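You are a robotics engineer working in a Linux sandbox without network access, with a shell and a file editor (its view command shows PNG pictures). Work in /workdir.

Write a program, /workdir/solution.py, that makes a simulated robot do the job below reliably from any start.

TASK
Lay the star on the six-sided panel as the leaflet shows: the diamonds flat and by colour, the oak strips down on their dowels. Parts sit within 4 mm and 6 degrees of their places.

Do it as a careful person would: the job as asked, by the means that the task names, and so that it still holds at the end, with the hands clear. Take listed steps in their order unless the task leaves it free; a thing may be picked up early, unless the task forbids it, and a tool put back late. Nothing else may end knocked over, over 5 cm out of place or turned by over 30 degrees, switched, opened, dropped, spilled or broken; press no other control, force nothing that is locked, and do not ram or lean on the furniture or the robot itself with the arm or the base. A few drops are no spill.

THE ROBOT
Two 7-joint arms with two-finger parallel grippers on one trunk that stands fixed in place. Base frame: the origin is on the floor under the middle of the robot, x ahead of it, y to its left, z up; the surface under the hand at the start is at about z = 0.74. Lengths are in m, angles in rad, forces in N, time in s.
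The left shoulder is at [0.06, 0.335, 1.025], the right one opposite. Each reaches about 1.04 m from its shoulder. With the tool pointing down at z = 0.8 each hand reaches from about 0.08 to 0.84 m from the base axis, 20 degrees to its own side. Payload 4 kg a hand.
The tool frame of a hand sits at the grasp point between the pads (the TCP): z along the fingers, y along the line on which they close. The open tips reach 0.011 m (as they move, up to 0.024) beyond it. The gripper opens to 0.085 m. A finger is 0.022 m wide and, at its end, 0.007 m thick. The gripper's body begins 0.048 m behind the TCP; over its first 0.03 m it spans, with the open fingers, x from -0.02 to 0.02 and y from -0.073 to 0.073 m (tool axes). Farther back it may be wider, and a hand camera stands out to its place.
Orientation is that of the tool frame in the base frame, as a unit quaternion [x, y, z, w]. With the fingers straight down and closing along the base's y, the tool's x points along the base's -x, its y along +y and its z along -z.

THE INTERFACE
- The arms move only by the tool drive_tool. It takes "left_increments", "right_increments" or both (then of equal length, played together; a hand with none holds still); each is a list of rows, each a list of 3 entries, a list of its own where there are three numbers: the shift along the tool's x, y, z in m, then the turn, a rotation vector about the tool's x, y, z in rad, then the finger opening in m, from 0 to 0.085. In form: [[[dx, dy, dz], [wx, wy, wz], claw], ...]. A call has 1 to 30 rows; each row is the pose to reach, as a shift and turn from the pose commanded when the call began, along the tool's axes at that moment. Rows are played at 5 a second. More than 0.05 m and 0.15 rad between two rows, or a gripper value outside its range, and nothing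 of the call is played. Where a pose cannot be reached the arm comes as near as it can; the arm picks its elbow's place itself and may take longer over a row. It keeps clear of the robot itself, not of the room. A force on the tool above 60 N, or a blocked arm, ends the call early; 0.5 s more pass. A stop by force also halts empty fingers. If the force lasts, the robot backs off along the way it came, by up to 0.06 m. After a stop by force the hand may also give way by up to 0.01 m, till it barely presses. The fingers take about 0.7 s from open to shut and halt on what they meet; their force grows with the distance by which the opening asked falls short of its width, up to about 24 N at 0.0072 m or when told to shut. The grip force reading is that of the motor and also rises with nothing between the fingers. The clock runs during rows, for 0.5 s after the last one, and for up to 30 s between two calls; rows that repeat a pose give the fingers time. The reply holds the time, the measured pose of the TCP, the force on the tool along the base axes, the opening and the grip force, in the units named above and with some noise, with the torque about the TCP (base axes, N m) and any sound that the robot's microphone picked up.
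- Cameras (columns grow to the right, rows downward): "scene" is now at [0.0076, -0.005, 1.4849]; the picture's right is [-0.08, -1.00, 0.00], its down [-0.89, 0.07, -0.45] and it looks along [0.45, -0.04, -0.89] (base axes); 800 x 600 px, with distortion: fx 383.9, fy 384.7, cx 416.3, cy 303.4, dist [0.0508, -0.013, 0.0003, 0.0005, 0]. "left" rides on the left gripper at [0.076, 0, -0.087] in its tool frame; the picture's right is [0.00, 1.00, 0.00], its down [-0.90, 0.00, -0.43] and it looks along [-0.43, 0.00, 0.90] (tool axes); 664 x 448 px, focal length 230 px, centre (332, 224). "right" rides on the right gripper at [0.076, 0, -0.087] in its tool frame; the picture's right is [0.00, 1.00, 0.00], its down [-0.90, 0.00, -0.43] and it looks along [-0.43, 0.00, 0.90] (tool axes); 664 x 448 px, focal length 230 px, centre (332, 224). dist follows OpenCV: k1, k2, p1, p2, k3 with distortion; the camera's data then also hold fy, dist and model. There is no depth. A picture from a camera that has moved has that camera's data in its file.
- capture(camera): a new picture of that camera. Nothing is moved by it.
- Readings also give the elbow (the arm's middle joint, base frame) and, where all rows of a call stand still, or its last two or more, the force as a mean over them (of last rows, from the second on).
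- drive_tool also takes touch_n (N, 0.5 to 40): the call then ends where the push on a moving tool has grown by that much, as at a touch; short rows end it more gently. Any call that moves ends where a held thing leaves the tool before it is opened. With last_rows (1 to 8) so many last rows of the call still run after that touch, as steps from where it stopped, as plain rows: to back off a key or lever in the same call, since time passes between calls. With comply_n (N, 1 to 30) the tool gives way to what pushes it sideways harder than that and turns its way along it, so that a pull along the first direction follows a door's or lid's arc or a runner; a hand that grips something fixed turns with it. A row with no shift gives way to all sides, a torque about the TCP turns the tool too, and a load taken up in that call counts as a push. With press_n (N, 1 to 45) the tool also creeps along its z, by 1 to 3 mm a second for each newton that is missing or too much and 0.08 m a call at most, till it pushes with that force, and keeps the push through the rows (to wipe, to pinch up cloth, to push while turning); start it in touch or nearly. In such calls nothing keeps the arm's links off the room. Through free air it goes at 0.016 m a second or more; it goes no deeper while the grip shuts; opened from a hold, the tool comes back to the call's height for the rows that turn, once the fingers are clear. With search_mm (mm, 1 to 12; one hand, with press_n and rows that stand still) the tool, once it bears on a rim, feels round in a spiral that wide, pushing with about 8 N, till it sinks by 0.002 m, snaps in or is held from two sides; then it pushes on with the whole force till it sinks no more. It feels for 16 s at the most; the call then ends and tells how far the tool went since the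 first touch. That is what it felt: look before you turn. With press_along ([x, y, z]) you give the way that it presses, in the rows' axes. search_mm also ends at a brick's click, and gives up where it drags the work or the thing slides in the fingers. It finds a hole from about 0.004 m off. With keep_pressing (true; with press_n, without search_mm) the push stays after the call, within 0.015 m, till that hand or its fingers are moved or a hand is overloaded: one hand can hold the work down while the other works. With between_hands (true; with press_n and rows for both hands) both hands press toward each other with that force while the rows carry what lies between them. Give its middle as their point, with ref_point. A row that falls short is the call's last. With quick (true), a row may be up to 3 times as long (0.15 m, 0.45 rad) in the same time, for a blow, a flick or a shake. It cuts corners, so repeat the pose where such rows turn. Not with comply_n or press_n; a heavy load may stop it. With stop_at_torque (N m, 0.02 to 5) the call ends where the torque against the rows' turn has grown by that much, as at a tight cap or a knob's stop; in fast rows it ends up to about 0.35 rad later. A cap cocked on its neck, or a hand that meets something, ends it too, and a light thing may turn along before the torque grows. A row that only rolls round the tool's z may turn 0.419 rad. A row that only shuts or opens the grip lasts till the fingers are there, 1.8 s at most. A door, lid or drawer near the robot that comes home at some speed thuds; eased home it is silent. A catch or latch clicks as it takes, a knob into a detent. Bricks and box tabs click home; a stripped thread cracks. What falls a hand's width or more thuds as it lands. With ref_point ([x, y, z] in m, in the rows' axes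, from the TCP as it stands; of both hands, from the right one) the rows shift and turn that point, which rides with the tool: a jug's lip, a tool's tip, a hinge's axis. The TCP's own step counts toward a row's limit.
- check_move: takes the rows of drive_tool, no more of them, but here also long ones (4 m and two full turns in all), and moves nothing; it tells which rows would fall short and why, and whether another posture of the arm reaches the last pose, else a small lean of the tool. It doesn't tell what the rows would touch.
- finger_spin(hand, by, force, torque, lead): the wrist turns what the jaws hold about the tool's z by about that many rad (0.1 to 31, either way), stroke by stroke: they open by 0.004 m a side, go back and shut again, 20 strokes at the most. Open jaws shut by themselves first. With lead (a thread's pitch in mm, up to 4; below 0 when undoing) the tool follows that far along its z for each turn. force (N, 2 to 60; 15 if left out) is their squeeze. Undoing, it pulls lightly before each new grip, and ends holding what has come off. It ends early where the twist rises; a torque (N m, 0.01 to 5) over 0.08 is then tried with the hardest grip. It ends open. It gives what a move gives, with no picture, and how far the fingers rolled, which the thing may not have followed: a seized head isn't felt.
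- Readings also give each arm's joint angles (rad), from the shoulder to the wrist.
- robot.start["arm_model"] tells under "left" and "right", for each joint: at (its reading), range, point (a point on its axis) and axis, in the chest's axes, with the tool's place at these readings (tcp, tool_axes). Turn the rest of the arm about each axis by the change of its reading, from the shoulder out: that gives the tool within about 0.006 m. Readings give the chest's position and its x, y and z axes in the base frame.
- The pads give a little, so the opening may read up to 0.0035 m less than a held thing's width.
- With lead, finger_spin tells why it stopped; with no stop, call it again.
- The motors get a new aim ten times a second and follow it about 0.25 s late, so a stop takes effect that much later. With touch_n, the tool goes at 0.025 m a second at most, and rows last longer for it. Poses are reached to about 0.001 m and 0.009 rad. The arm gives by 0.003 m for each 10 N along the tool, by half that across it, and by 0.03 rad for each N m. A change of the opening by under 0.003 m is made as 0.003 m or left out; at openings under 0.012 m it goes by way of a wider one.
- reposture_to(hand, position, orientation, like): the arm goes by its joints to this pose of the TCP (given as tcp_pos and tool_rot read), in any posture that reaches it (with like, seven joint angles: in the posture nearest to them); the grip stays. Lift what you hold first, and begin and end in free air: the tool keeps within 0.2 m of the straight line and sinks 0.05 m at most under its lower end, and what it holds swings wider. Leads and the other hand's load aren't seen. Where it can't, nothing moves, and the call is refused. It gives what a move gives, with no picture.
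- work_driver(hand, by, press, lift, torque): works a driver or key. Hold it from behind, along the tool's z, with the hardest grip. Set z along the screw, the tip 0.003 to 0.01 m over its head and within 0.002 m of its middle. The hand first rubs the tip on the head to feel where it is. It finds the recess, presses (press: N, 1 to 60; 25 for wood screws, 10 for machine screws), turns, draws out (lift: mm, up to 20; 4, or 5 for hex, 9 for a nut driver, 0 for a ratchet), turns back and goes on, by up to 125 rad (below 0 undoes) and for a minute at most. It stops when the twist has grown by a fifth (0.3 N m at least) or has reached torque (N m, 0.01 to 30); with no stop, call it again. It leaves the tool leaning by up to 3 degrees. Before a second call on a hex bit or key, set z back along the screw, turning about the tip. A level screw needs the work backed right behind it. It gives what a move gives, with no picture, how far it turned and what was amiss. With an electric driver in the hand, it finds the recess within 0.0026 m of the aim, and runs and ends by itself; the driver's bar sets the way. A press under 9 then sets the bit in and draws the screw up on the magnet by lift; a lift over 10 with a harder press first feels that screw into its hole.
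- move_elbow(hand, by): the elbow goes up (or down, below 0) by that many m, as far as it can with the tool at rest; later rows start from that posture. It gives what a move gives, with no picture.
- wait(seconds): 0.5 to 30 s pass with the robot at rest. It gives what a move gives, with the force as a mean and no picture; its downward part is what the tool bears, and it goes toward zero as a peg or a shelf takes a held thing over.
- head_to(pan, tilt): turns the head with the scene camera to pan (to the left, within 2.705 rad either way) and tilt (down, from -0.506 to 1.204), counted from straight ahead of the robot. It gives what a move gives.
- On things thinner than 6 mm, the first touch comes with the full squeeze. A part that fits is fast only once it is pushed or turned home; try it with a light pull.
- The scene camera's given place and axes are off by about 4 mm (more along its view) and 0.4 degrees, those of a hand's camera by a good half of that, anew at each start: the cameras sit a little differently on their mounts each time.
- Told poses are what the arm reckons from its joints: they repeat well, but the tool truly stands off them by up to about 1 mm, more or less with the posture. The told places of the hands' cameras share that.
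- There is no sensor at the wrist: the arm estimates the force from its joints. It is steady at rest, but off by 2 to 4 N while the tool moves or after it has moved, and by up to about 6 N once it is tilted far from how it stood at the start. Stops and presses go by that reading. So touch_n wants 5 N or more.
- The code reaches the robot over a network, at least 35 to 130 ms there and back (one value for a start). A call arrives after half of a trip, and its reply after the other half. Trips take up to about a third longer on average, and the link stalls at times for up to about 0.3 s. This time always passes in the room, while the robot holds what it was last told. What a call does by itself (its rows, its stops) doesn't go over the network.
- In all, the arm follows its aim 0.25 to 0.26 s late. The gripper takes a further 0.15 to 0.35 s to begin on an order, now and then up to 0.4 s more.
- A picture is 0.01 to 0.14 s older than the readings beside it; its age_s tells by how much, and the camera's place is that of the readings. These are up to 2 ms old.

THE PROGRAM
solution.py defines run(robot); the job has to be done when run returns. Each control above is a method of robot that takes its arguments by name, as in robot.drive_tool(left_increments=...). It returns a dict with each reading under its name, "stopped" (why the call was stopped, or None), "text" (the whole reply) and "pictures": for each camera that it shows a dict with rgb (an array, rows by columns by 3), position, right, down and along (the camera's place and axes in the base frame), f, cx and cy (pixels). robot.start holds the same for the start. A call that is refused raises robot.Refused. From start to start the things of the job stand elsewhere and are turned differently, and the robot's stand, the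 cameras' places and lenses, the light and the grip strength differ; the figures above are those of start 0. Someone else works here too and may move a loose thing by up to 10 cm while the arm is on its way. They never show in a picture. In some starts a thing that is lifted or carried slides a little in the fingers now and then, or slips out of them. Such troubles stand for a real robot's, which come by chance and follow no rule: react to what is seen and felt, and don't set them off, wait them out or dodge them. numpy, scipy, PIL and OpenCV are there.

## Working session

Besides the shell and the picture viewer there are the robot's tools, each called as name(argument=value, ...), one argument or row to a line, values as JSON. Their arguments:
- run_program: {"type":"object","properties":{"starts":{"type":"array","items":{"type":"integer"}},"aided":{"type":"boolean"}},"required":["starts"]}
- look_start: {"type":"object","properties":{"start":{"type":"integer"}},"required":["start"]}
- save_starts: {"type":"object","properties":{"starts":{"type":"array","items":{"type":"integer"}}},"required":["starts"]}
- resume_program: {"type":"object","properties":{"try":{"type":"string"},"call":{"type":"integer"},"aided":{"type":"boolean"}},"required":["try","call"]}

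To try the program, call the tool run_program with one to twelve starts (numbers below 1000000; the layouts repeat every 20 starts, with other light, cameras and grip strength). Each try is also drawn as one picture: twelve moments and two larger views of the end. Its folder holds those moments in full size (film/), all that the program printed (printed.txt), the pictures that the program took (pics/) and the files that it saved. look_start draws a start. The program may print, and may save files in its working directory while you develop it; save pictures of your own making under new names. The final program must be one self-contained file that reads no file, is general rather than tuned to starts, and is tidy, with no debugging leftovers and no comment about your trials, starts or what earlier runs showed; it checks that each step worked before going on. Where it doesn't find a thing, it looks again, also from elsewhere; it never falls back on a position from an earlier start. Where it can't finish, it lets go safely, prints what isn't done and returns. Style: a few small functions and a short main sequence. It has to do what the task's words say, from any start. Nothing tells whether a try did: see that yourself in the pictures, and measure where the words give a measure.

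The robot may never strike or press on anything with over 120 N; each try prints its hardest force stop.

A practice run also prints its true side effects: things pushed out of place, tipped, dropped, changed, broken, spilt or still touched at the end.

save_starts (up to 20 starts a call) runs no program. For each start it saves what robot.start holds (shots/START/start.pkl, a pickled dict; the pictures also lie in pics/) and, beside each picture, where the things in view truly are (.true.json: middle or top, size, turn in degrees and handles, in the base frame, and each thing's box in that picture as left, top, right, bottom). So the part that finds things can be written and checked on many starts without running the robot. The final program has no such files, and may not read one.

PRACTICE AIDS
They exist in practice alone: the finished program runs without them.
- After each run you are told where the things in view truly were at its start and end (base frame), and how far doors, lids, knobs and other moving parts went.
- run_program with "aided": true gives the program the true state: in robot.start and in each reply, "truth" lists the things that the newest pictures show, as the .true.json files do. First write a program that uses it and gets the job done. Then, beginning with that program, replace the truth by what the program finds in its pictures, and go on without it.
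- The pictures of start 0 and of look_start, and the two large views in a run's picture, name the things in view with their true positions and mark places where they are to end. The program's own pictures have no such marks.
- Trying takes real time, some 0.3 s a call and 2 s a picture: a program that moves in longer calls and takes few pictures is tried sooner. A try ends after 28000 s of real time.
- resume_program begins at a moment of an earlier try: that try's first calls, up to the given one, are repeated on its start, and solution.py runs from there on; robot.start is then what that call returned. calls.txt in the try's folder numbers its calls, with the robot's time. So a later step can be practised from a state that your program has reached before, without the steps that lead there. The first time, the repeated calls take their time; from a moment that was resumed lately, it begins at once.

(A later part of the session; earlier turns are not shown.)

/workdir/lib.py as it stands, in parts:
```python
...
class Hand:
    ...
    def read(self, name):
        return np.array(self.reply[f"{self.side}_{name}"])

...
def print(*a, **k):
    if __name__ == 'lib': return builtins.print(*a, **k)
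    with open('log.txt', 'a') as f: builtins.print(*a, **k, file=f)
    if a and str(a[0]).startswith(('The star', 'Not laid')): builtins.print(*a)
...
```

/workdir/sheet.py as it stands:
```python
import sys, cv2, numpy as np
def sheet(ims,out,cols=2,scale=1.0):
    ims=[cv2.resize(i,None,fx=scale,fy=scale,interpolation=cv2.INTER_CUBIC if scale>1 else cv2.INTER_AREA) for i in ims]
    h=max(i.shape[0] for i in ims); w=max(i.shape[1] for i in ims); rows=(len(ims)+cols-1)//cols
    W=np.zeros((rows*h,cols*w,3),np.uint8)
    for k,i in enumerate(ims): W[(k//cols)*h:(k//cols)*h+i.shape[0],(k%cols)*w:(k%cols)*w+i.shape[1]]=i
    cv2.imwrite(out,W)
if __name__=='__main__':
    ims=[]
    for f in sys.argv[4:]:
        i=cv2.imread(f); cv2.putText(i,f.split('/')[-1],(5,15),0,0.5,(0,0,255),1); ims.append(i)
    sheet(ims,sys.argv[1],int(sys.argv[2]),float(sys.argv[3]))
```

```bash
cd /workdir && cat src/e_bench.py
```

```text
# ---------------------------------------------------------------- the work place

def strip_at(angle):
    return Part("oak", frame(rz=angle) @ frame(0.0913, 0, THICK / 2, rz=-90))


def star_at(kind, angle):
    return Part(kind, frame(rz=angle) @ frame(0.0415, 0, THICK / 2, rz=-30))


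def cream_at(angle):
    return Part("cream", frame(rz=angle) @ frame(0.0719, 0, THICK / 2, rz=60))


# The leaflet's steps 2 to 7, in the panel's frame; angles count to the left from the far side.
LEAFLET = [
    strip_at(0), strip_at(60), strip_at(-60),
    cream_at(30), cream_at(-30),
    star_at("teal", 0), star_at("orange", 60), star_at("blue", -60),
    cream_at(90), cream_at(-90), star_at("blue", 120), star_at("orange", -120), star_at("teal", 180),
    cream_at(150), cream_at(-150),
    strip_at(120), strip_at(-120), strip_at(180),
]
KIT = Counter(place.kind for place in LEAFLET)
DOWELS = np.array([apply(place.pose, [x, 0, -0.003]) for place in LEAFLET if place.kind == "oak" for x in (-0.03, 0.03)])


class Bench:
    """The hands, and what is known of the panel, the parts laid on it and the loose ones."""

    def __init__(self, robot):
        self.robot = robot
        self.hands = [Hand(robot, "left"), Hand(robot, "right")]
        self.hand = self.hands[0]                       # the one at work
        self.home = self.panel = frame(0.55, 0, 0.76)   # the work area, until the panel is seen
        self.pressed = []                               # places of the leaflet where a part was felt to be down
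        self.laid = []                                  # those of them where it was then seen to sit well
        self.loose = []
        self.visits = []                                # where the hands have gone for a part; what is still there waits
        self.misses = []                                # where they found none
        self.best, self.setbacks = -1, 0                # the most parts laid so far, and the rounds since

    def next_place(self):
        return next((place for place in LEAFLET if place not in self.laid), None)

    def missing(self):
        """The kinds of which a part is unaccounted for."""
        return list(KIT - Counter(part.kind for part in [*self.laid, *self.loose]))

    def on_panel(self, part):
        return apart(part.pose, self.panel) < 0.13

    def strays(self):
        """The loose parts on the panel, the topmost first, but for sightings that have twice come to nothing."""
        parts = [part for part in self.loose if self.on_panel(part) and part.count_near(self.misses) < 2]
        return sorted(parts, key=lambda part: -part.pose[2, 3])

    def built(self, margin=-0.0005, but=None):
        """The panel and its parts as (shape, pose, margin)."""
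        return [(PANEL, self.panel, margin)] + [(place.shape, self.panel @ place.pose, margin)
                                                for place in self.laid if place is not but]

    def clearance(self, points, but=None):
        """How far the points stay from everything known, dowels included."""
        gaps = [part.shape.distance(part.pose, points).min() for part in self.loose if part is not but]
        gaps += [shape.distance(pose, points).min() for shape, pose, _ in self.built()]
        return min(*gaps, norm(points[:, None] - apply(self.panel, DOWELS), axis=2).min() - 0.004)

    def above(self, x, y, height, heading):
        """A tool pose pointing down, counted from where the panel first lay."""
        return frame(*self.home[:3, 3] + [x, y, height], rz=heading) @ DOWN


def travel(bench, hand, goal):
    """Up, across and down, turning only upright and well clear of the leaflet."""
    def passing(pose, back):
        pose = levelled(pose @ DOWN) @ DOWN if back else pose.copy()
        pose[2, 3] = max(pose[2, 3], bench.home[2, 3] + 0.067)
        pose[0, 3] = min(pose[0, 3], bench.home[0, 3] + 0.1) if back else pose[0, 3]
        return pose

    turning = abs(hand.heading(goal) - hand.heading(hand.pose)) > 25
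    stops = [hand.pose]
    for pose in passing(hand.pose, False), passing(hand.pose, turning), passing(goal, turning), passing(goal, False):
        if norm(pose - stops[-1]) > 0.003 and norm(pose - goal) > 0.003:
            stops.append(pose)
    if not hand.move(*stops[1:], goal, step=0.03 if hand.held else 0.045, dwell=3):
        hand.cramped = not hand.reply["stopped"]
        raise Trouble(hand.reply["stopped"] or "the hand did not arrive")


def unwind(bench, hand):
    """Takes the hand into free air and has the arm go into its working posture."""
    free = frame(0.42, hand.sign * 0.36, 1.05)
    with suppress(Trouble):
        travel(bench, hand, free @ frame(rz=hand.heading(hand.pose)) @ DOWN)
    hand.cramped = False
    turn = Rotation.from_matrix((frame(rz=hand.sign * 60) @ DOWN)[:3, :3])
    hand.reply = bench.robot.reposture_to(hand=hand.side, position=free[:3, 3].tolist(),
                                          orientation=turn.as_quat().tolist(), like=POSTURE)
    print('unwound', hand.side, hand.reply['time_s'], mm(hand.pose @ DOWN), hand.read('joint angles'), hand.read('elbow'))  #DBG


def withdraw(hand):
    """Draws the fingers straight back from whatever they were at, and brings the tool upright."""
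    back = hand.pose @ frame(z=-0.02)
    hand.move(back, levelled(frame(z=0.02) @ back @ DOWN) @ DOWN, step=0.015)


def park(bench, hand):
    rest = bench.above(-0.05, hand.sign * 0.42, 0.22, hand.sign * 60)
    if norm(hand.pose - rest) > 0.1:
        travel(bench, hand, rest)


def take_turn(bench, hand):
    for other in bench.hands:
        if other is not hand:
            park(bench, other)
    bench.hand = hand
    return hand


def look_from(bench, hand, stops):
    """A view from each of these tool poses, the nearest first."""
    views = []
    for stop in sorted(stops, key=lambda pose: apart(pose, hand.pose)):
        travel(bench, hand, stop)
        views.append(hand.look())
    return views


# ---------------------------------------------------------------- finding the panel and the parts

def sight_panel(view, centre, half):
    """The rough pose of the panel, or None."""
    found = spot(view, ["panel"], centre, half, cell=0.003)
    print('panel score', found and found[0][0])  #DBG
    return found[0][2] if found and found[0][0] > 0.45 else None


def find_panel(bench):
    """Looks for the bare panel with the head, both hands out of the way."""
    for hand in bench.hands:
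        park(bench, hand)
    for pan in 0.0, 0.45, -0.45:
        bench.robot.head_to(pan=pan, tilt=1.05)
        pose = sight_panel(View(bench.robot.capture(camera="scene")["pictures"]["scene"]), bench.home[:3, 3], 0.4)
        if pose is not None:
            bench.home = bench.panel = pose
            return
    raise Trouble("the panel is not in sight")


def calibrate(bench, hand):
    """Learns the panel's height by touch and, from three sides of it, where the camera really sits and its grey."""
    views, guess = [], bench.panel.copy()
    hand.opening = 0.0
    for heading in hand.sign * np.array([210, 100, -10]):
        over = frame(*bench.panel[:3, 3], rz=heading)
        if len(views) == 1:
            travel(bench, hand, over @ frame(z=0.045) @ DOWN)
            if hand.move(hand.pose @ frame(z=0.035), step=0.0015, touch_n=6):
                raise Trouble("the panel was not felt")
            guess[2, 3] = hand.pose[2, 3] - tip_reach(0)
        views += look_from(bench, hand, [over @ frame(0.04, 0, 0.11) @ DOWN])
    sights = [(view, PANEL, lambda x, told=view.told: inv(told @ frame(*x[6:])) @ guess @ frame(*x[:6]), ())
              for view in views]
    x, fits = fit_edges(sights, [0.01, 0.01, 1e-5, 0.03, 0.03, 3] + [0.004] * 3 + [0.4] * 3, (20, 12, 8, 4, 2, 2))
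    print('calibrated', hand.side, mm(guess @ frame(*x[:6])), mm(frame(*x[6:])), fits.mean())  #DBG
    if fits.sum() <= 0.75 * len(fits):
        raise Trouble("the panel's outline was not clear")
    bench.home = bench.panel = guess @ frame(*x[:6])
    mat = apply(bench.panel, PANEL.rim * [1.17, 1.17, 1])
    grey = np.median(np.concatenate([view.colours(mat, bench.built()) for view in views]), axis=0)
    hand.mount, hand.grey, hand.ready = frame(*x[6:]), grey / grey[1], True
    print('grey', grey)  #DBG


def track_panel(bench, views):
    """Refits the panel, with the strips on it, searching more widely if it has moved."""
    pieces = [Part("panel", np.eye(4))] + [place for place in bench.laid if place.kind == "oak"]
    hiders, start = bench.built(-0.0015), bench.panel
    for wide in range(3):
        if wide == 2:
            start = sight_panel(views[0], bench.panel[:3, 3], 0.25)
            if start is None:
                break
        level = frame(*start[:2, 3], bench.home[2, 3], rz=yaw_of(start))
        sights = [(view, piece.shape, lambda x, seen=inv(view.pose) @ level, at=piece.pose: seen @ frame(*x) @ at, hiders)
                  for view in views for piece in pieces]
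        spread = [0.008, 0.008, 0.0006, 0.1, 0.1, 3] if wide else [0.002, 0.002, 0.0006, 0.1, 0.1, 0.7]
        x, fits = fit_edges(sights, spread, (20, 12, 8, 4, 2.5, 2) if wide else (5, 3, 2, 2))
        print('  panel', mm(level @ frame(*x)), len(fits), round(fits.sum() / max(len(fits), 1), 2))  #DBG
        if fits.sum() > max(30, 0.4 * len(fits)):
            bench.panel = level @ frame(*x)
            return
    raise Trouble("the panel is not where it was")


def enter(bench, view, spotted):
    """Enters spotted parts among the loose ones, leaving out echoes and laid parts, and returns them."""
    eye = view.pose[:3, 3]

    def overlap(a, b):
        in_line = b.shape.hides(b.pose, eye, 2 * a.pose[None, :3, 3] - eye, 0.003)[0]
        return a.kind == b.kind and (apart(a.pose, b.pose) < 0.03 or in_line)

    def is_laid(part):
        laid = [Part(place.kind, bench.panel @ place.pose) for place in bench.laid if place.kind == part.kind]
        return any(overlap(part, other) if part.roll else apart(part.pose, other.pose) < 0.02
                   and abs(part.pose[:3, 0] @ other.pose[:3, 0]) > 0.95 for other in laid)

    fresh = []
    for score, kind, pose in sorted(spotted, key=lambda item: -item[0]):
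        same = next((other for other in fresh if overlap(Part(kind, pose), other)), None)
        if same and score > 0.22:
            same.echoes += (pose,)
        elif score > 0.27:
            fresh.append(Part(kind, pose))
            print('   spot', kind, round(float(score), 2), mm(fresh[-1].upright)[[0, 1, 2, 5]], 'EDGE' * bool(fresh[-1].roll)) if not is_laid(fresh[-1]) and not any(overlap(fresh[-1], o) for o in bench.loose) else 0  #DBG
    fresh = [part for part in fresh if not is_laid(part)]
    bench.loose = fresh + [old for old in bench.loose if not any(overlap(old, part) for part in fresh)]
    return fresh


def note_parts(bench, view, centre, half, sought=()):
    """Notes the parts that this view shows on the board or on edge and, of the kinds sought or missing, on the panel."""
    covered = [(PANEL, bench.panel @ frame(z=0.012), 0)]
    standing = spot(view, sorted(KIT.keys() - {"oak"}), [*centre, bench.home[2, 3] + 0.029], half, on_edge=True)
    spotted = [(score - 0.18, kind, pose) for score, kind, pose in standing]
    spotted += spot(view, KIT, [*centre, bench.home[2, 3] + 0.002], half, covered)
    enter(bench, view, spotted)
    kinds = sorted({*sought, *bench.missing()})
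    raised = [item for rise in (0.014, 0.023, 0.032) for item in spot(view, kinds, bench.panel[:3, 3] + [0, 0, rise], 0.17)]
    return enter(bench, view, spotted + [item for item in raised if apart(item[2], bench.panel) < 0.14])


def survey(bench, hand, x=0.0, y=0.25):
    """Looks over the hand's side of the table from two places."""
    for ahead in 0.09, -0.04:
        travel(bench, hand, bench.above(x + ahead + 0.04, hand.sign * y, 0.2, hand.sign * 5))
        note_parts(bench, hand.look(), bench.home[:2, 3] + [x + ahead - 0.03, hand.sign * y], 0.26)


def misfit(place, pose):
    """How far a part's worst corner is from its place on the panel: sideways, and in height."""
    offs = min((apply(pose, place.shape.corners) - apply(twin, place.shape.corners) for twin in place.twins), key=norm)
    return norm(offs[:, :2], axis=1).max(), abs(offs[:, 2]).max()


def sits_well(bench, views, place):
    """Whether the views show a part of the right kind lying flat in this place."""
    hiders, spread = bench.built(but=place), np.array([0.002, 0.002, 0.002, 1.5, 1.5, 2])
    shifts = (0, 0), (0.007, 0), (-0.007, 0), (0, 0.006), (0, -0.006)
    pose = best_fit(views, place.shape, [bench.panel @ place.pose @ frame(*shift) for shift in shifts], spread, hiders)[0]
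    sideways, upwards = misfit(place, inv(bench.panel) @ pose)
    print('  placed', LEAFLET.index(place), place.kind, mm(inv(bench.panel @ place.pose) @ pose), np.array([sideways, upwards]) * 1e3, end='')  #DBG
    return shows(views, Part(place.kind, pose), hiders) and sideways < 0.0036 and upwards < 0.0065


def review(bench, hand):
    """Looks at the panel from two sides and notes which places are well filled; anything else on it is loose."""
    withdraw(hand)
    hand.opening = 0.085
    over = frame(*bench.panel[:3, 3], rz=hand.sign * np.clip(hand.sign * hand.heading(hand.pose), 0, 240))
    views = look_from(bench, hand, [over @ frame(0.035, side, 0.13) @ DOWN for side in (-0.055, 0.055)])
    track_panel(bench, views)
    bench.loose = [part for part in bench.loose if not bench.on_panel(part)]
    bench.laid = bench.pressed
    bench.laid = [place for place in bench.pressed if sits_well(bench, views, place)]
    if len(bench.laid) > bench.best:
        bench.best, bench.setbacks = len(bench.laid), 0
    if bench.setbacks or bench.missing():
        note_parts(bench, views[bench.setbacks % 2], bench.panel[:2, 3], 0.24, KIT if bench.setbacks else ())
```

```bash
cd /workdir && cat src/f_handling.py src/g_main.py src/dev.py
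```

```text
# ---------------------------------------------------------------- picking up

GRIP_DEPTH = 0.007      # fingers take a part by its upper half, so that they can stay above its neighbours
PLAY = 0.011            # how much wider than the part they open
LEVEL = 5               # a part that is tilted more is first laid flat on the board
HOVER = 0.034           # a carried part's height over the panel


def fingertips(width):
    return np.concatenate([finger.points for finger in fingers(width)[:4]])


def choose_grasp(bench, hand, part):
    """The tool pose across the part that best suits the fingers, the camera and the arm, and the fingers' room."""
    place, tips, options = bench.next_place(), fingertips(part.width + PLAY), []
    dice = np.random.default_rng(bench.setbacks)    # after repeated setbacks, other ways get their chance
    angles, shifts = ((0, 180), (0, 0.015, -0.015)) if part.width == THICK else ((0, 60, 180, -120), (0, 0.008, -0.008))
    depth = 0.012 if part.height == BROAD else GRIP_DEPTH - 0.001 * bool(part.roll)
    for angle, shift in product(angles, shifts):
        hold = frame(rz=angle) @ frame(shift, 0, part.height / 2 - depth + tip_reach(part.width)) @ DOWN
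        square = levelled(part.upright, 30) @ hold
        lean = norm(hand.lean(square))
        grasp = hand.reachable(square) @ frame(z=0.004 * ramp(lean, 4, 16))    # a slanting grip goes deeper
        room = bench.clearance(apply(grasp, tips), part)
        camera_ahead = apply(grasp, CAMERA_PLACE)[0] - bench.home[0, 3]
        cost = 1e3 * max(0.003 - room, 0) + 50 * abs(shift) + 40 * max(camera_ahead - 0.17, 0)
        cost += 0.2 * lean + hand.strain(grasp)
        if part.kind == place.kind and not part.roll:
            cost += min(hand.strain(bench.panel @ twin @ hold) for twin in place.twins)
        options.append((cost + dice.uniform(0, 1.5) * (bench.setbacks > 1), grasp, room))
    print('  grasp', np.array(min(o[0] for o in options)), hand.heading(min(options, key=lambda o: o[0])[1]).round(), min(options, key=lambda o: o[0])[2].round(4), mm(inv(part.upright) @ min(options, key=lambda o: o[0])[1] @ DOWN))  #DBG
    return min(options, key=lambda option: option[0])[1:]


def inspect(bench, hand, part):
    """Finds the part afresh and measures it from two sides, ending with the open fingers over it."""
    heading = hand.heading(choose_grasp(bench, hand, part)[0])
    aside = 0.085 * (1 if np.sin(np.radians(heading)) > 0 else -1)
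    hand.opening = part.width + PLAY
    bench.loose.remove(part)
    bench.misses.append(part.pose)
    views = look_from(bench, hand, [frame(*part.pose[:3, 3], rz=heading) @ frame(0.03, aside, 0.105) @ DOWN])
    fresh = note_parts(bench, views[0], part.pose[:2, 3], 0.17, [part.kind] if bench.on_panel(part) else [])
    near = [other for other in fresh if other.kind == part.kind and apart(other.pose, part.pose) < 0.06]
    if not near:
        raise Trouble("the part is not where it was")
    found = min(near, key=lambda other: apart(other.pose, part.pose))
    views += look_from(bench, hand, [choose_grasp(bench, hand, found)[0] @ frame(z=-0.048)])
    pose = measure(views, found, bench.built())
    if pose is None:
        raise Trouble("the part could not be made out")
    if any(max(misfit(place, inv(bench.panel) @ pose)) < 0.005 for place in bench.laid):
        raise Trouble("it is a laid part that looks different in the glare")
    found.pose = pose
    bench.misses.pop()
    if tilt_of(found.upright) < 3:
        found.pose = levelled(found.upright) @ frame(rx=-found.roll)
    elif tilt_of(found.upright) > LEVEL and found.kind == "oak":
        found.pose = found.upright    # which face is up is judged once it has been laid flat
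    return found


def pick(bench, hand, part, grasp):
    hand.opening = part.width + PLAY
    travel(bench, hand, grasp @ frame(z=-0.035))
    hand.move(grasp, step=0.004, touch_n=8)
    if (inv(hand.pose) @ part.pose)[2, 3] - part.height / 2 > tip_reach(part.width) - 0.0045:
        raise Trouble("the fingers met something")
    hand.grip(0.0)
    excess = hand.read("width") - part.width
    print('  gripped', hand.read('width'), mm(inv(grasp) @ hand.pose))  #DBG
    if not -0.004 < excess < 0.007:
        hand.grip(part.width + PLAY)
        raise Trouble("the fingers missed the part")
    bench.loose.remove(part)
    seat = inv(hand.pose) @ part.pose
    face = max(part.shape.normals @ seat[:3, :3].T, key=lambda normal: normal[1])
    seat[:3, :3], seat[1, 3] = Rotation.align_vectors([0, 1, 0], face)[0].as_matrix() @ seat[:3, :3], 0
    hand.held = Part(part.kind, seat)
    if excess > 0.001:
        raise Trouble("the part is held askew")


def check_hold(hand, views):
    """Measures how the part now sits between the pads; it counts as turned only where that fits clearly better."""
    held, trials = hand.held, []
    middle, eye = frame(*held.pose[:3, 3]), inv(views[0].pose) @ views[0].tool
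    for x, z, pitch in (0, 0, 0), (0.006, 0, 0), (-0.006, 0, 0), (0, 0.004, 0), (0, 0, 1), (0, 0, 10), (0, 0, -10):
        def seat(change, start=middle @ frame(x, 0, z, ry=pitch)):
            return start @ frame(*change) @ inv(middle) @ held.pose

        sights = [(view, held.shape, lambda change: eye @ seat(change), ()) for view in views]
        change, fits = fit_edges(sights, [0.004, 0.0005, 0.0015, 0.2, 5 if pitch else 0.2, 0.4], (7, 4, 2.5, 2))
        trials.append((merit(fits) - 0.08 * len(fits) * bool(pitch), seat(change)))
    pose = max(trials, key=lambda trial: trial[0])[1]
    print('  hold', mm(inv(middle) @ pose @ inv(held.pose) @ middle), 'z', round(held.pose[2, 3] * 1e3, 1), np.array([t[0] for t in trials]), hand.read('width'), end='')  #DBG
    if not hand.holds() or not has_edges(views[-1:], Part(held.kind, hand.pose @ pose)):
        raise Trouble("the part does not sit in the fingers as it should")
    print()  #DBG
    held.pose = pose
    for view in views:
        view.hiders.append((held.shape, view.tool @ pose, 0.001))


# ---------------------------------------------------------------- putting down

def release(hand):
    """Lets go, and returns the part as it was left."""
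    part = Part(hand.held.kind, hand.pose @ hand.held.pose)
    hand.grip(min(hand.read("width") + 0.007, 0.085))
    hand.held = None
    return part


def aim(bench, hand, place):
    """Looks past the held part from both sides, and returns the tool pose that seats it in its place."""
    def seating():
        tool = min((bench.panel @ twin @ inv(hand.held.pose) for twin in place.twins), key=hand.strain)
        lowest = apply(inv(bench.panel) @ tool, fingertips(place.width))[:, 2].min()
        if tilt_of(tool @ DOWN) > 12 or lowest < 0.004:
            raise Trouble("the part needs a better grip")
        if norm(hand.lean(frame(z=0.02) @ tool)) > 0:
            raise Trouble("the place is out of this hand's reach")
        return tool

    views = look_from(bench, hand, [frame(z=HOVER) @ seating() @ frame(y=aside) for aside in (-0.025, 0.025)])
    check_hold(hand, views)
    track_panel(bench, views)
    return seating()


def lower(bench, hand, place, seated):
    """Brings the part down a little short of its place, slides it home and feels for the way in; True once it is in."""
    outward = 0.003 * place.pose[:3, 1] if place.kind == "oak" else [-0.004, 0, 0]
    short = frame(*bench.panel[:3, :3] @ outward)
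    tips = apply(seated, fingertips(place.width))
    entry = frame(z=max(DOWEL_HEIGHT, bench.panel[2, 3] + THICK - tips[:, 2].min()) + 0.003) @ seated
    allowed = 0.012 if bench.clearance(tips) < 0.001 else 0.003    # the fingers may come to rest on the neighbours
    hand.move(frame(z=0.024) @ short @ seated, step=0.005, dwell=2)
    if not hand.move(short @ entry, entry, step=0.002, touch_n=8):
        print('  blocked', mm(inv(seated) @ hand.pose))  #DBG
        return False
    around = [apply(frame(rz=angle), [0.0016, 0, 0]) for angle in (90, 270, 30, 210, 150, 330) if place.kind == "oak"]
    for shift in [(0, 0, 0), *around]:
        hand.move(entry @ frame(*shift), step=0.004, dwell=3)
        hand.move(frame(z=-0.002) @ seated @ frame(*shift), step=0.0015, touch_n=8)
        print('  down', np.array(shift[:2]) * 1e3, mm(inv(seated) @ hand.pose), 'entry', round((entry - seated)[2, 3] * 1e3, 1), allowed)  #DBG
        if hand.pose[2, 3] - seated[2, 3] < allowed:
            return hand.holds()
    return False


def press_down(bench, hand, place):
    """Presses on the part at this place with the shut fingers, and notes whether it is right down."""
    over = frame(*apply(bench.panel @ place.pose, [0, 0, THICK / 2 + tip_reach(0)]), rz=hand.heading(hand.pose)) @ DOWN
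    hand.move(over @ frame(z=-0.02), step=0.01)
    hand.grip(0.0)
    hand.move(over @ frame(z=0.003), step=0.003, touch_n=6)
    hand.move(hand.pose, dwell=4, press_n=12)
    print('  pressed', round((hand.pose[2, 3] - over[2, 3]) * 1e3, 2))  #DBG
    bench.pressed = [other for other in bench.pressed if other is not place]
    if abs(hand.pose[2, 3] - over[2, 3]) > 0.003:
        raise Trouble("the part is not down")
    bench.pressed.append(place)


def lay(bench, hand, place):
    if not any(lower(bench, hand, place, aim(bench, hand, place)) for _ in range(2)):
        bench.misses.clear()    # something may be in the way after all
        raise Trouble("the part would not go down")
    hand.move(hand.pose @ frame(z=-0.001))
    release(hand)
    press_down(bench, hand, place)


def drag(bench, hand, part, goal):
    """Slides a part towards a level pose with the fingertips pressed on its top."""
    start = levelled(part.upright)
    over = min((start @ frame(z=part.height / 2 + tip_reach(0.02), rz=turn) @ DOWN for turn in (90, -90)), key=hand.strain)
    way = (goal - start)[:2, 3]
    way *= 1 + 0.0015 / (norm(way) + 0.0005)    # the fingers give a little before the part follows
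    hand.opening = 0.02 * (part.kind != "oak")
    travel(bench, hand, over @ frame(z=-0.025))
    if hand.move(over @ frame(z=0.01), step=0.002, touch_n=6):
        raise Trouble("the part was not felt")
    print('  drag', way * 1e3, yaw_of(inv(start) @ goal))  #DBG
    hand.move(frame(*way) @ hand.pose @ frame(rz=-yaw_of(inv(start) @ goal)), step=0.002, press_n=6)
    part.pose = frame(*way) @ part.pose


def put_down(bench, hand):
    """Lowers whatever the hand holds until it rests, and lets go."""
    lowest = bench.home[2, 3] - 0.025 - (hand.pose @ hand.held.pose)[2, 3]
    hand.move(frame(z=lowest) @ hand.pose, step=0.003, touch_n=6)
    bench.loose.append(release(hand))


def set_aside(bench, hand):
    """Lays the held part on a roomy spot of the board. One that stood on edge or lay on its back is set down
    tipped past its balance, so that it falls a quarter turn towards its underside."""
    roll = Part(hand.held.kind, DOWN @ hand.held.pose).roll
    seat = hand.held.pose @ frame(rx=roll)
    tipped = frame(rz=yaw_of(DOWN @ seat), z=-0.004) @ frame(rx=np.clip(roll, -51.5, 51.5))
    tools = [bench.above(x, hand.sign * y, 0, hand.sign * heading) @ DOWN @ tipped @ inv(seat)
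             for x in np.arange(-0.09, 0.1, 0.02) for y in np.arange(0.2, 0.37, 0.02) for heading in (10, 90, 180)]
    bulk = np.r_[apply(seat, hand.held.shape.points * [1, 2, 1]), fingertips(hand.held.width), PALM.points]

    def cost(tool):
        spot = Part(hand.held.kind, tool @ seat)
        return (hand.strain(tool) + 10 * abs(tool[0, 2]) + 3 * norm(tool[:2, 3] - [0.48, 0]) + 0.3 * spot.count_near(bench.visits)
                - 150 * min(bench.clearance(apply(tool, bulk)), 0.02))

    print('  aside', roll, mm(min(tools, key=cost) @ DOWN), bench.clearance(apply(min(tools, key=cost), bulk)))  #DBG
    travel(bench, hand, frame(z=0.03) @ min(tools, key=cost))
    put_down(bench, hand)


# ---------------------------------------------------------------- the job

def effort(bench, hand, part):
    """How ill it suits this hand to fetch the part and to lay it in the next place."""
    place = bench.panel @ bench.next_place().pose
    fetch, put = (frame(*pose[:2, 3], bench.home[2, 3] + 0.06) @ DOWN for pose in (part.pose, place))
    across = [max(hand.sign * (bench.home - pose)[1, 3], 0) for pose in (fetch, put)]
    change = -0.4 if bench.setbacks % 4 == 3 else 0.05    # after repeated setbacks the other hand and its camera get a turn
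    return (norm(fetch[:3, 3] - hand.shoulder) + 0.1 * norm(hand.lean(fetch)) + 2 * hand.lean(put).any()
            + 3 * across[0] + across[1] + change * (hand is not bench.hand) + 0.25 * part.count_near(bench.visits))


def next_job(bench):
    """A hand and the topmost stray on the panel, else the handiest part for the next place; looks around for one."""
    for area in (0, 0.25), (0, 0.06), (-0.08, 0.42), (0.06, 0.42), None:
        parts = bench.strays()[:1] or [part for part in bench.loose if part.kind == bench.next_place().kind]
        if parts:
            return min(product(bench.hands, parts), key=lambda job: effort(bench, *job))
        for hand in bench.hands if area else ():
            survey(bench, take_turn(bench, hand), *area)
    raise Trouble(f"no loose {bench.next_place().kind} part is in sight")


def nudge_home(bench, hand, part):
    """Slides a part that lies flat and close to a place of its own into it; False if there is no such place."""
    pose = inv(bench.panel) @ part.pose
    for place in [*bench.pressed, bench.next_place()]:
        sideways, upwards = misfit(place, pose)
        if place.kind == part.kind and sideways < (0.006 if part.kind == "oak" else 0.016) and upwards < 0.0065:
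            drag(bench, hand, part, bench.panel @ min(place.twins, key=lambda twin: norm(twin - pose)))
            press_down(bench, hand, place)
            return True
    return False


def handle(bench, hand, part):
    """Does with one loose part what it needs next: a nudge, more room, or picking up and, if it is ready, its place."""
    bench.visits.append(part.pose)
    part, place = inspect(bench, take_turn(bench, hand), part), bench.next_place()
    if nudge_home(bench, hand, part):
        return
    if part.kind == "oak" and part.roll and not bench.on_panel(part) and part.count_near(bench.visits) < 5:
        bench.visits += [part.pose] * 5    # turning it over takes room, so any other strip comes first
        return
    grasp, room = choose_grasp(bench, hand, part)
    if room < -0.001:
        shifts = [frame(rz=angle) @ frame(-0.015, rz=-angle) for angle in range(0, 360, 30)]
        edges = apply(part.pose, part.shape.points)
        upper = edges[edges[:, 2] > part.pose[2, 3]]
        drag(bench, hand, part, max(shifts, key=lambda s: bench.clearance(apply(s, upper), part)) @ levelled(part.upright))
        return
    pick(bench, hand, part, grasp)
    if part.kind == place.kind and tilt_of(part.pose) <= LEVEL and not bench.strays():
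        lay(bench, hand, place)


def free_hand(bench, hand):
    """Sets aside a part that is still held; one that has slipped out is noted where it fell."""
    if hand.held:
        hand.grip(0.0)
        if hand.holds():
            set_aside(bench, hand)
        else:
            bench.loose.append(Part(hand.held.kind, frame(*hand.pose[:2, 3], bench.home[2, 3] - 0.004)))
            hand.held, bench.misses = None, []


def advance(bench):
    """Checks what has been done so far and takes the next step; True once all is in place."""
    free_hand(bench, bench.hand)
    for hand in bench.hands:
        if hand.cramped:
            unwind(bench, hand)
    for hand in bench.hands:
        if not hand.ready:
            find_panel(bench)
            calibrate(bench, take_turn(bench, hand))
            survey(bench, hand)
    review(bench, bench.hand)
    if bench.next_place() is None:
        return True
    log_round(bench)  #DBG
    handle(bench, *next_job(bench))
    return False


def finish(bench):
    """Lets go, takes the hands away and tells what is left undone."""
    for hand in bench.hands:
        with suppress(Trouble, bench.robot.Refused):
            if hand.held:
                put_down(bench, hand)
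            park(bench, hand)
    undone = Counter(place.kind for place in LEAFLET if place not in bench.laid)
    print(f"Not laid: {dict(undone)}" if undone else "The star is laid.")


def run(robot):
    bench = Bench(robot)
    while bench.setbacks < 25:
        bench.setbacks += 1
        try:
            if advance(bench):
                break
        except (Trouble, robot.Refused) as trouble:
            print(f"Looking again: {trouble}")
    finish(bench)


import pickle, time
np.set_printoptions(precision=2, suppress=True, linewidth=190)
KEPT, BENCH = [], []
import builtins, sys
def print(*a, **k):
    if __name__ == 'lib': return builtins.print(*a, **k)
    with open('log.txt', 'a') as f: builtins.print(*a, **k, file=f)
    if a and str(a[0]).startswith(('The star', 'Not laid')): builtins.print(*a)
def mm(T): return numbers(T) * [1e3, 1e3, 1e3, 1, 1, 1]
def keep(picture, hand):
    KEPT.append(({k: v for k, v in picture.items() if k != 'rgb'}, hand.mount, hand.grey, hand.pose, float(hand.read('width')), hand.side))
    print('  view', len(KEPT) - 1, hand.side, hand.reply['time_s'])
    pickle.dump(KEPT, open('views.pkl', 'wb'))
def log_short(hand, goal, options):
    why = hand.reply['stopped'] or 'FELL SHORT'
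    if 'as much as was asked' not in why and not (why == 'FELL SHORT' and ('press_n' in options or 'withdraw' in (sys._getframe(2).f_code.co_name, sys._getframe(3).f_code.co_name))):
        print('   SHORT', hand.side, hand.reply['time_s'], mm(hand.pose @ DOWN), mm(inv(hand.pose) @ goal), hand.read('wrist_force'), hand.read('joint angles'), hand.read('width'), why[:100])
def log_round(bench):
    place = bench.next_place()
    print('ROUND place', LEAFLET.index(place), place.kind, 'laid', len(bench.laid), 'loose', len(bench.loose), 'missing', bench.missing(), 't', bench.hand.reply['time_s'], 'cpu', round(time.process_time()), bench.hand.read('joint angles'))
    BENCH.append(dict(view=len(KEPT), home=bench.home, panel=bench.panel, laid=[LEAFLET.index(p) for p in bench.laid], tried=[LEAFLET.index(p) for p in bench.pressed],
                      loose=[(p.kind, p.pose) for p in bench.loose], side=bench.hand.side, cams=[(h.mount, h.grey) for h in bench.hands]))
    pickle.dump(BENCH, open('bench.pkl', 'wb'))
```

```bash
cd /workdir && cat dbg.py t11.py t13.py t14.py t15.py; cat summ.py; ls runs | tail -40
```

```text
import cv2, glob, pickle, numpy as np
from sheet import sheet
import lib as L
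def views(run):
    kept=pickle.load(open(f'runs/{run}/views.pkl','rb'))
    files=[f for f in sorted(glob.glob(f'runs/{run}/pics/*.png'),key=lambda f:int(f.split('/')[-1].split('_')[0])) if '/000_' not in f and 'scene' not in f]
    files=files[len(files)-len(kept):] if len(files)>=len(kept) else files
    out=[]
    for f,(meta,mount,grey,tool,width,side) in zip(files,kept):
        rgb=cv2.imread(f)[...,::-1].copy()
        v=L.View(dict(meta,rgb=rgb),mount,grey,tool,width); v.rgb=rgb; v.tool=tool; v.width=width; v.side=side; v.mount=mount
        out.append(v)
    return out
def draw(view, items=(), k=2, region=None):
    x0,y0,x1,y1=region or (0,0,664,448)
    im=cv2.resize(view.rgb[y0:y1,x0:x1,::-1],None,fx=k,fy=k,interpolation=cv2.INTER_CUBIC)
    for shape,pose,*rest in items:
        eye=(np.linalg.inv(pose)@view.pose)[:3,3]; vis=((shape.normals@eye-shape.offsets)[shape.faces]>0).any(1)
        P=L.apply(pose,shape.points[vis]); P=P[view.sees(P)]
        for p in view.project(P): cv2.circle(im,tuple(((p-[x0,y0]+.5)*k).astype(int)),1,(255,0,255),-1)
    return im
def crop(view, shape, pose, size=300, pad=14, dots=True):
    uv=view.project(L.apply(pose,shape.corners)); lo=np.maximum(uv.min(0)-pad,0).astype(int); hi=np.minimum(uv.max(0)+pad,view.rgb.shape[1::-1]).astype(int)
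    if (hi-lo).min()<3: return np.zeros((10,10,3),np.uint8)
    return draw(view,[(shape,pose)] if dots else [],size/max(hi-lo),(*lo,*hi))
import sys,glob,cv2
from sheet import sheet
def files(run):
    import pickle
    kept=pickle.load(open(f'runs/{run}/views.pkl','rb'))
    fs=[f for f in sorted(glob.glob(f'runs/{run}/pics/*.png'),key=lambda f:int(f.split('/')[-1].split('_')[0])) if '/000_' not in f and 'scene' not in f]
    return fs[len(fs)-len(kept):]
if __name__=='__main__':
    ims=[]
    for a in sys.argv[1:]:
        run,ids=a.split(':'); fs=files(run)
        for i in ids.split(','):
            im=cv2.imread(fs[int(i)]); cv2.putText(im,f'{run} {i}',(5,440),0,0.6,(0,255,0),2); ims.append(im)
    sheet(ims,'pics/s.png',2)
from dbg import *
import sys
np.set_printoptions(precision=0,suppress=True,linewidth=200)
CASES=[('023_start33','teal',(551,-266),range(125,150)),('023_start33','cream',(476,-275),range(125,150)),('023_start39','teal',(468,-125),range(195,220)),('023_start41','teal',(590,-73),range(225,247)),('023_start41','cream',(609,188),range(52,80))]
for run,kind,xy,ids in CASES:
    V=views(run); c=np.array([*xy,0])/1e3; print(run,kind)
    for i in ids:
        v=V[i]
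        if not v.sees(np.array([c+[0,0,0.78]]))[0]: continue
        a=[s for s in L.spot(v,[kind],c+[0,0,0.763],0.1) if L.norm(s[2][:2,3]-c[:2])<0.06][:1]
        b=[s for s in L.spot(v,[kind],c+[0,0,0.79],0.1,on_edge=True) if L.norm(s[2][:2,3]-c[:2])<0.06][:2]
        f=lambda s:f'{s[0]:.2f} {(s[2][:2,3]-c[:2])*1e3} {L.yaw_of(s[2]):.0f}'
        print('  ',i,v.side,round(L.norm(v.pose[:3,3]-c-[0,0,.77]),2),'flat',[f(s) for s in a],'edge',[f(s) for s in b])
from dbg import *
import sys,time
np.set_printoptions(precision=0,suppress=True,linewidth=200)
D=['cream','teal','orange','blue']
for run in sys.argv[1:]:
    V=views(run); B=pickle.load(open(f'runs/{run}/bench.pkl','rb')); out=[]; n=0; t0=time.time()
    for i in range(8,len(V),3):
        v=V[i]; st=[b for b in B if b['view']<=i+2]; st=st[-1] if st else B[0]
        if v.width<0.045 and v.width>0.005 and v.tool[2,3]<0.83: continue
        n+=1; h=st['home'][2,3]; c=v.tool[:2,3]; eye=v.pose[:3,3]
        S=L.spot(v,D,[*c,h+0.002],0.17,[(L.PANEL,st['panel']@L.frame(z=0.012),0)])
        S+=[s for s in L.spot(v,D,st['panel'][:3,3]+[0,0,0.014],0.17) if L.apart(s[2],st['panel'])<0.14]
        S=[(*s,0) for s in S]+[(s[0]-0.18,s[1],s[2],1) for s in L.spot(v,D,[*c,h+0.029],0.17,on_edge=True)]
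        kept=[]
        for s in sorted(S,key=lambda s:-s[0]):
            far=np.array([2*s[2][:3,3]-eye])
            if s[0]>0.27 and not any(o[1]==s[1] and (L.apart(o[2],s[2])<0.03 or L.DIAMOND.hides(o[2],eye,far,0.004)[0]) for o in kept): kept.append(s)
        out+=[f"{i}:{s[1][0]}{s[0]+0.18:.2f}{s[2][:2,3]*1e3}{'P' if L.apart(s[2],st['panel'])<0.13 else ''}" for s in kept if s[3]]
    print(run,n,'views',round(time.time()-t0),'s',len(out),' '.join(out))
from dbg import *
import sys,time,io,contextlib
np.set_printoptions(precision=1,suppress=True,linewidth=200)
CASES=[('023_start33','teal',(551,-266),[(134,135),(141,142)]),('023_start33','cream',(476,-275),[(134,133),(141,142),(129,130)]),('023_start39','teal',(468,-125),[(211,212),(201,202),(209,210)]),('023_start41','teal',(590,-73),[(237,238),(241,242),(245,246)]),('023_start41','cream',(609,188),[(55,56),(59,60),(63,64),(67,68),(71,72)]),('023_start31','cream',(456,-23),[(168,169),(172,173),(140,141),(146,147)])]
for run,kind,xy,ids in CASES:
    V=views(run); c=np.array([*xy,0])/1e3; print(run,kind); B=pickle.load(open(f'runs/{run}/bench.pkl','rb'))
    for a,b in ids:
        st=[s for s in B if s['view']<=a][-1]
        class R: start={}
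        bench=L.Bench(R()); bench.home,bench.panel=st['home'],st['panel']; bench.laid=[L.LEAFLET[i] for i in st['laid']]
        t=time.time()
        with contextlib.redirect_stdout(io.StringIO()): fresh=L.note_parts(bench,V[a],c[:2],0.17)
        near=[p for p in fresh if p.kind==kind and L.norm(p.pose[:2,3]-c[:2])<0.06]
        if not near: print('   none',a); continue
        f=min(near,key=lambda p:L.norm(p.pose[:2,3]-c[:2])); t1=time.time()
        o=io.StringIO()
        with contextlib.redirect_stdout(o): p=L.measure([V[a],V[b]],f,bench.built())
        print('  ',a,len(near),'roll',f.roll,p is not None,o.getvalue().replace('\n',' '),round(t1-t,1),round(time.time()-t1,1))
import sys,glob,re
for d in sorted(glob.glob(f'runs/{sys.argv[1]}_*'),key=lambda d:int(d.split('start')[1])):
    t=open(d+'/log.txt').read().splitlines()
    r=[l for l in t if l.startswith('ROUND')]
    last=r[-1] if r else ''
    cur=''; out=[]
    for i,l in enumerate(t):
        if l.startswith('ROUND'): cur=l.split()[2]
        if 'Looking again' in l:
            m=l.split('Looking again: ')[1]; m='SLIP' if 'left the tool' in m else 'drop' if 'on purpose' in m else m.replace('the ','')[:26]
            out.append(f'{i+1}/{cur}:{m}')
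        elif l.startswith('  drag') or l.startswith('  aside') and l.split()[1]!='0' or 'FELL' in l or 'Error' in l: out.append(f"{i+1}/{cur}:{'FELL' if 'FELL' in l else l.split()[0]}")
    print('==',d[5:],'rounds',len(r),last[last.find(' t '):last.find('[',last.find(' t '))],'|',t[-1][:100]); print('   ','; '.join(out)[:int(sys.argv[2]) if len(sys.argv)>2 else 700])
020_start14
020_start17
020_start3
020_start5
020_start6
020_start7
021_start20
021_start22
021_start24
021_start28
021_start29
021_start30
021_start31
021_start33
021_start35
021_start36
021_start38
021_start39
022_start13
022_start18
022_start31
022_start35
023_start31
023_start33
023_start35
023_start38
023_start39
023_start41
023_start46
023_start49
024_start31
024_start33
024_start39
024_start41
024_start52
024_start54
024_start57
024_start60
024_start63
024_start65
```

```bash
cd /workdir && python3 t11.py 024_start31:222,225,241,242 2>&1 | tail -3; grep -n "grey" runs/024_start*/log.txt | head -30
```

```text
runs/024_start31/log.txt:8:grey [95.84 97.93 99.64]
runs/024_start31/log.txt:24:grey [139.74 147.39 153.34]
runs/024_start33/log.txt:8:grey [83.4  81.4  77.07]
runs/024_start33/log.txt:25:grey [72.42 72.32 69.09]
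runs/024_start39/log.txt:8:grey [95.59 94.29 94.66]
runs/024_start39/log.txt:25:grey [85.05 87.77 90.2 ]
runs/024_start41/log.txt:8:grey [87.72 88.79 86.58]
runs/024_start41/log.txt:25:grey [95.52 95.99 94.46]
runs/024_start52/log.txt:8:grey [88.42 87.27 86.01]
runs/024_start52/log.txt:26:grey [85.73 84.91 81.87]
runs/024_start54/log.txt:8:grey [90.89 89.74 84.67]
runs/024_start54/log.txt:25:grey [95.   95.01 92.47]
runs/024_start57/log.txt:8:grey [91.47 92.25 95.02]
runs/024_start57/log.txt:25:grey [ 93.45  99.55 104.74]
runs/024_start60/log.txt:8:grey [88.99 90.72 90.12]
runs/024_start60/log.txt:25:grey [85.5  81.41 87.62]
runs/024_start63/log.txt:8:grey [88.57 88.55 83.08]
runs/024_start63/log.txt:26:grey [84.72 84.86 80.18]
runs/024_start65/log.txt:8:grey [82.07 86.15 84.87]
runs/024_start65/log.txt:25:grey [76.75 81.92 81.42]
```

View /workdir/pics/s.png

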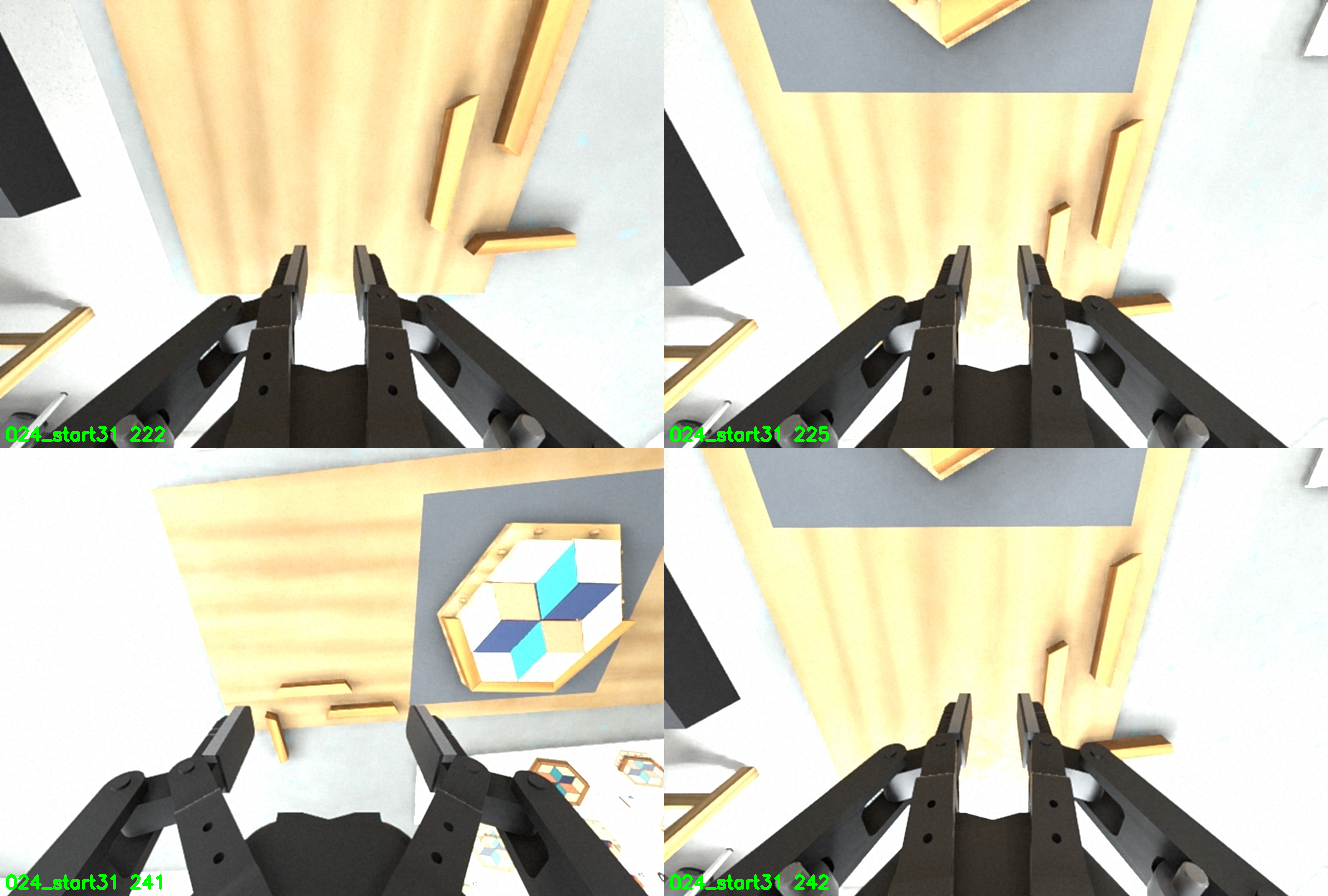

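```bash
cd /workdir && grep -h "^grey" runs/*/log.txt | awk '{gsub(/[\[\]]/,""); print $3}' | sort -n | awk '{printf "%s ", $1}'; echo; grep -l "grey \[1[2-9]" runs/*/log.txt; python3 - <<'E'
import json,glob
print(open(glob.glob('/workdir/runs/024_start31/pics/*right.json')[5]).read())
E
```

```text
72.24 72.32 74.76 78.03 81.4 81.41 81.87 81.92 82.41 82.65 82.77 84.22 84.23 84.86 84.91 86.15 87.27 87.43 87.77 88.14 88.22 88.55 88.79 89.4 89.55 89.74 89.89 90.72 91.51 92.25 93.17 94.29 94.54 94.92 95.01 95.66 95.91 95.99 96.09 97.59 97.93 98.7 98.88 99.13 99.55 101.36 104.61 108.81 109.44 112.11 117.33 147.39 153.6 
runs/023_start31/log.txt
runs/024_start31/log.txt
{"position": [0.6951, -0.3929, 0.947], "right": [0.0858, -0.9963, -0.0016], "down": [-0.9012, -0.0783, 0.4262], "along": [-0.4248, -0.0352, -0.9046], "f": 230.3, "cx": 332.0, "cy": 224.0, "age_s": 0.025}
```

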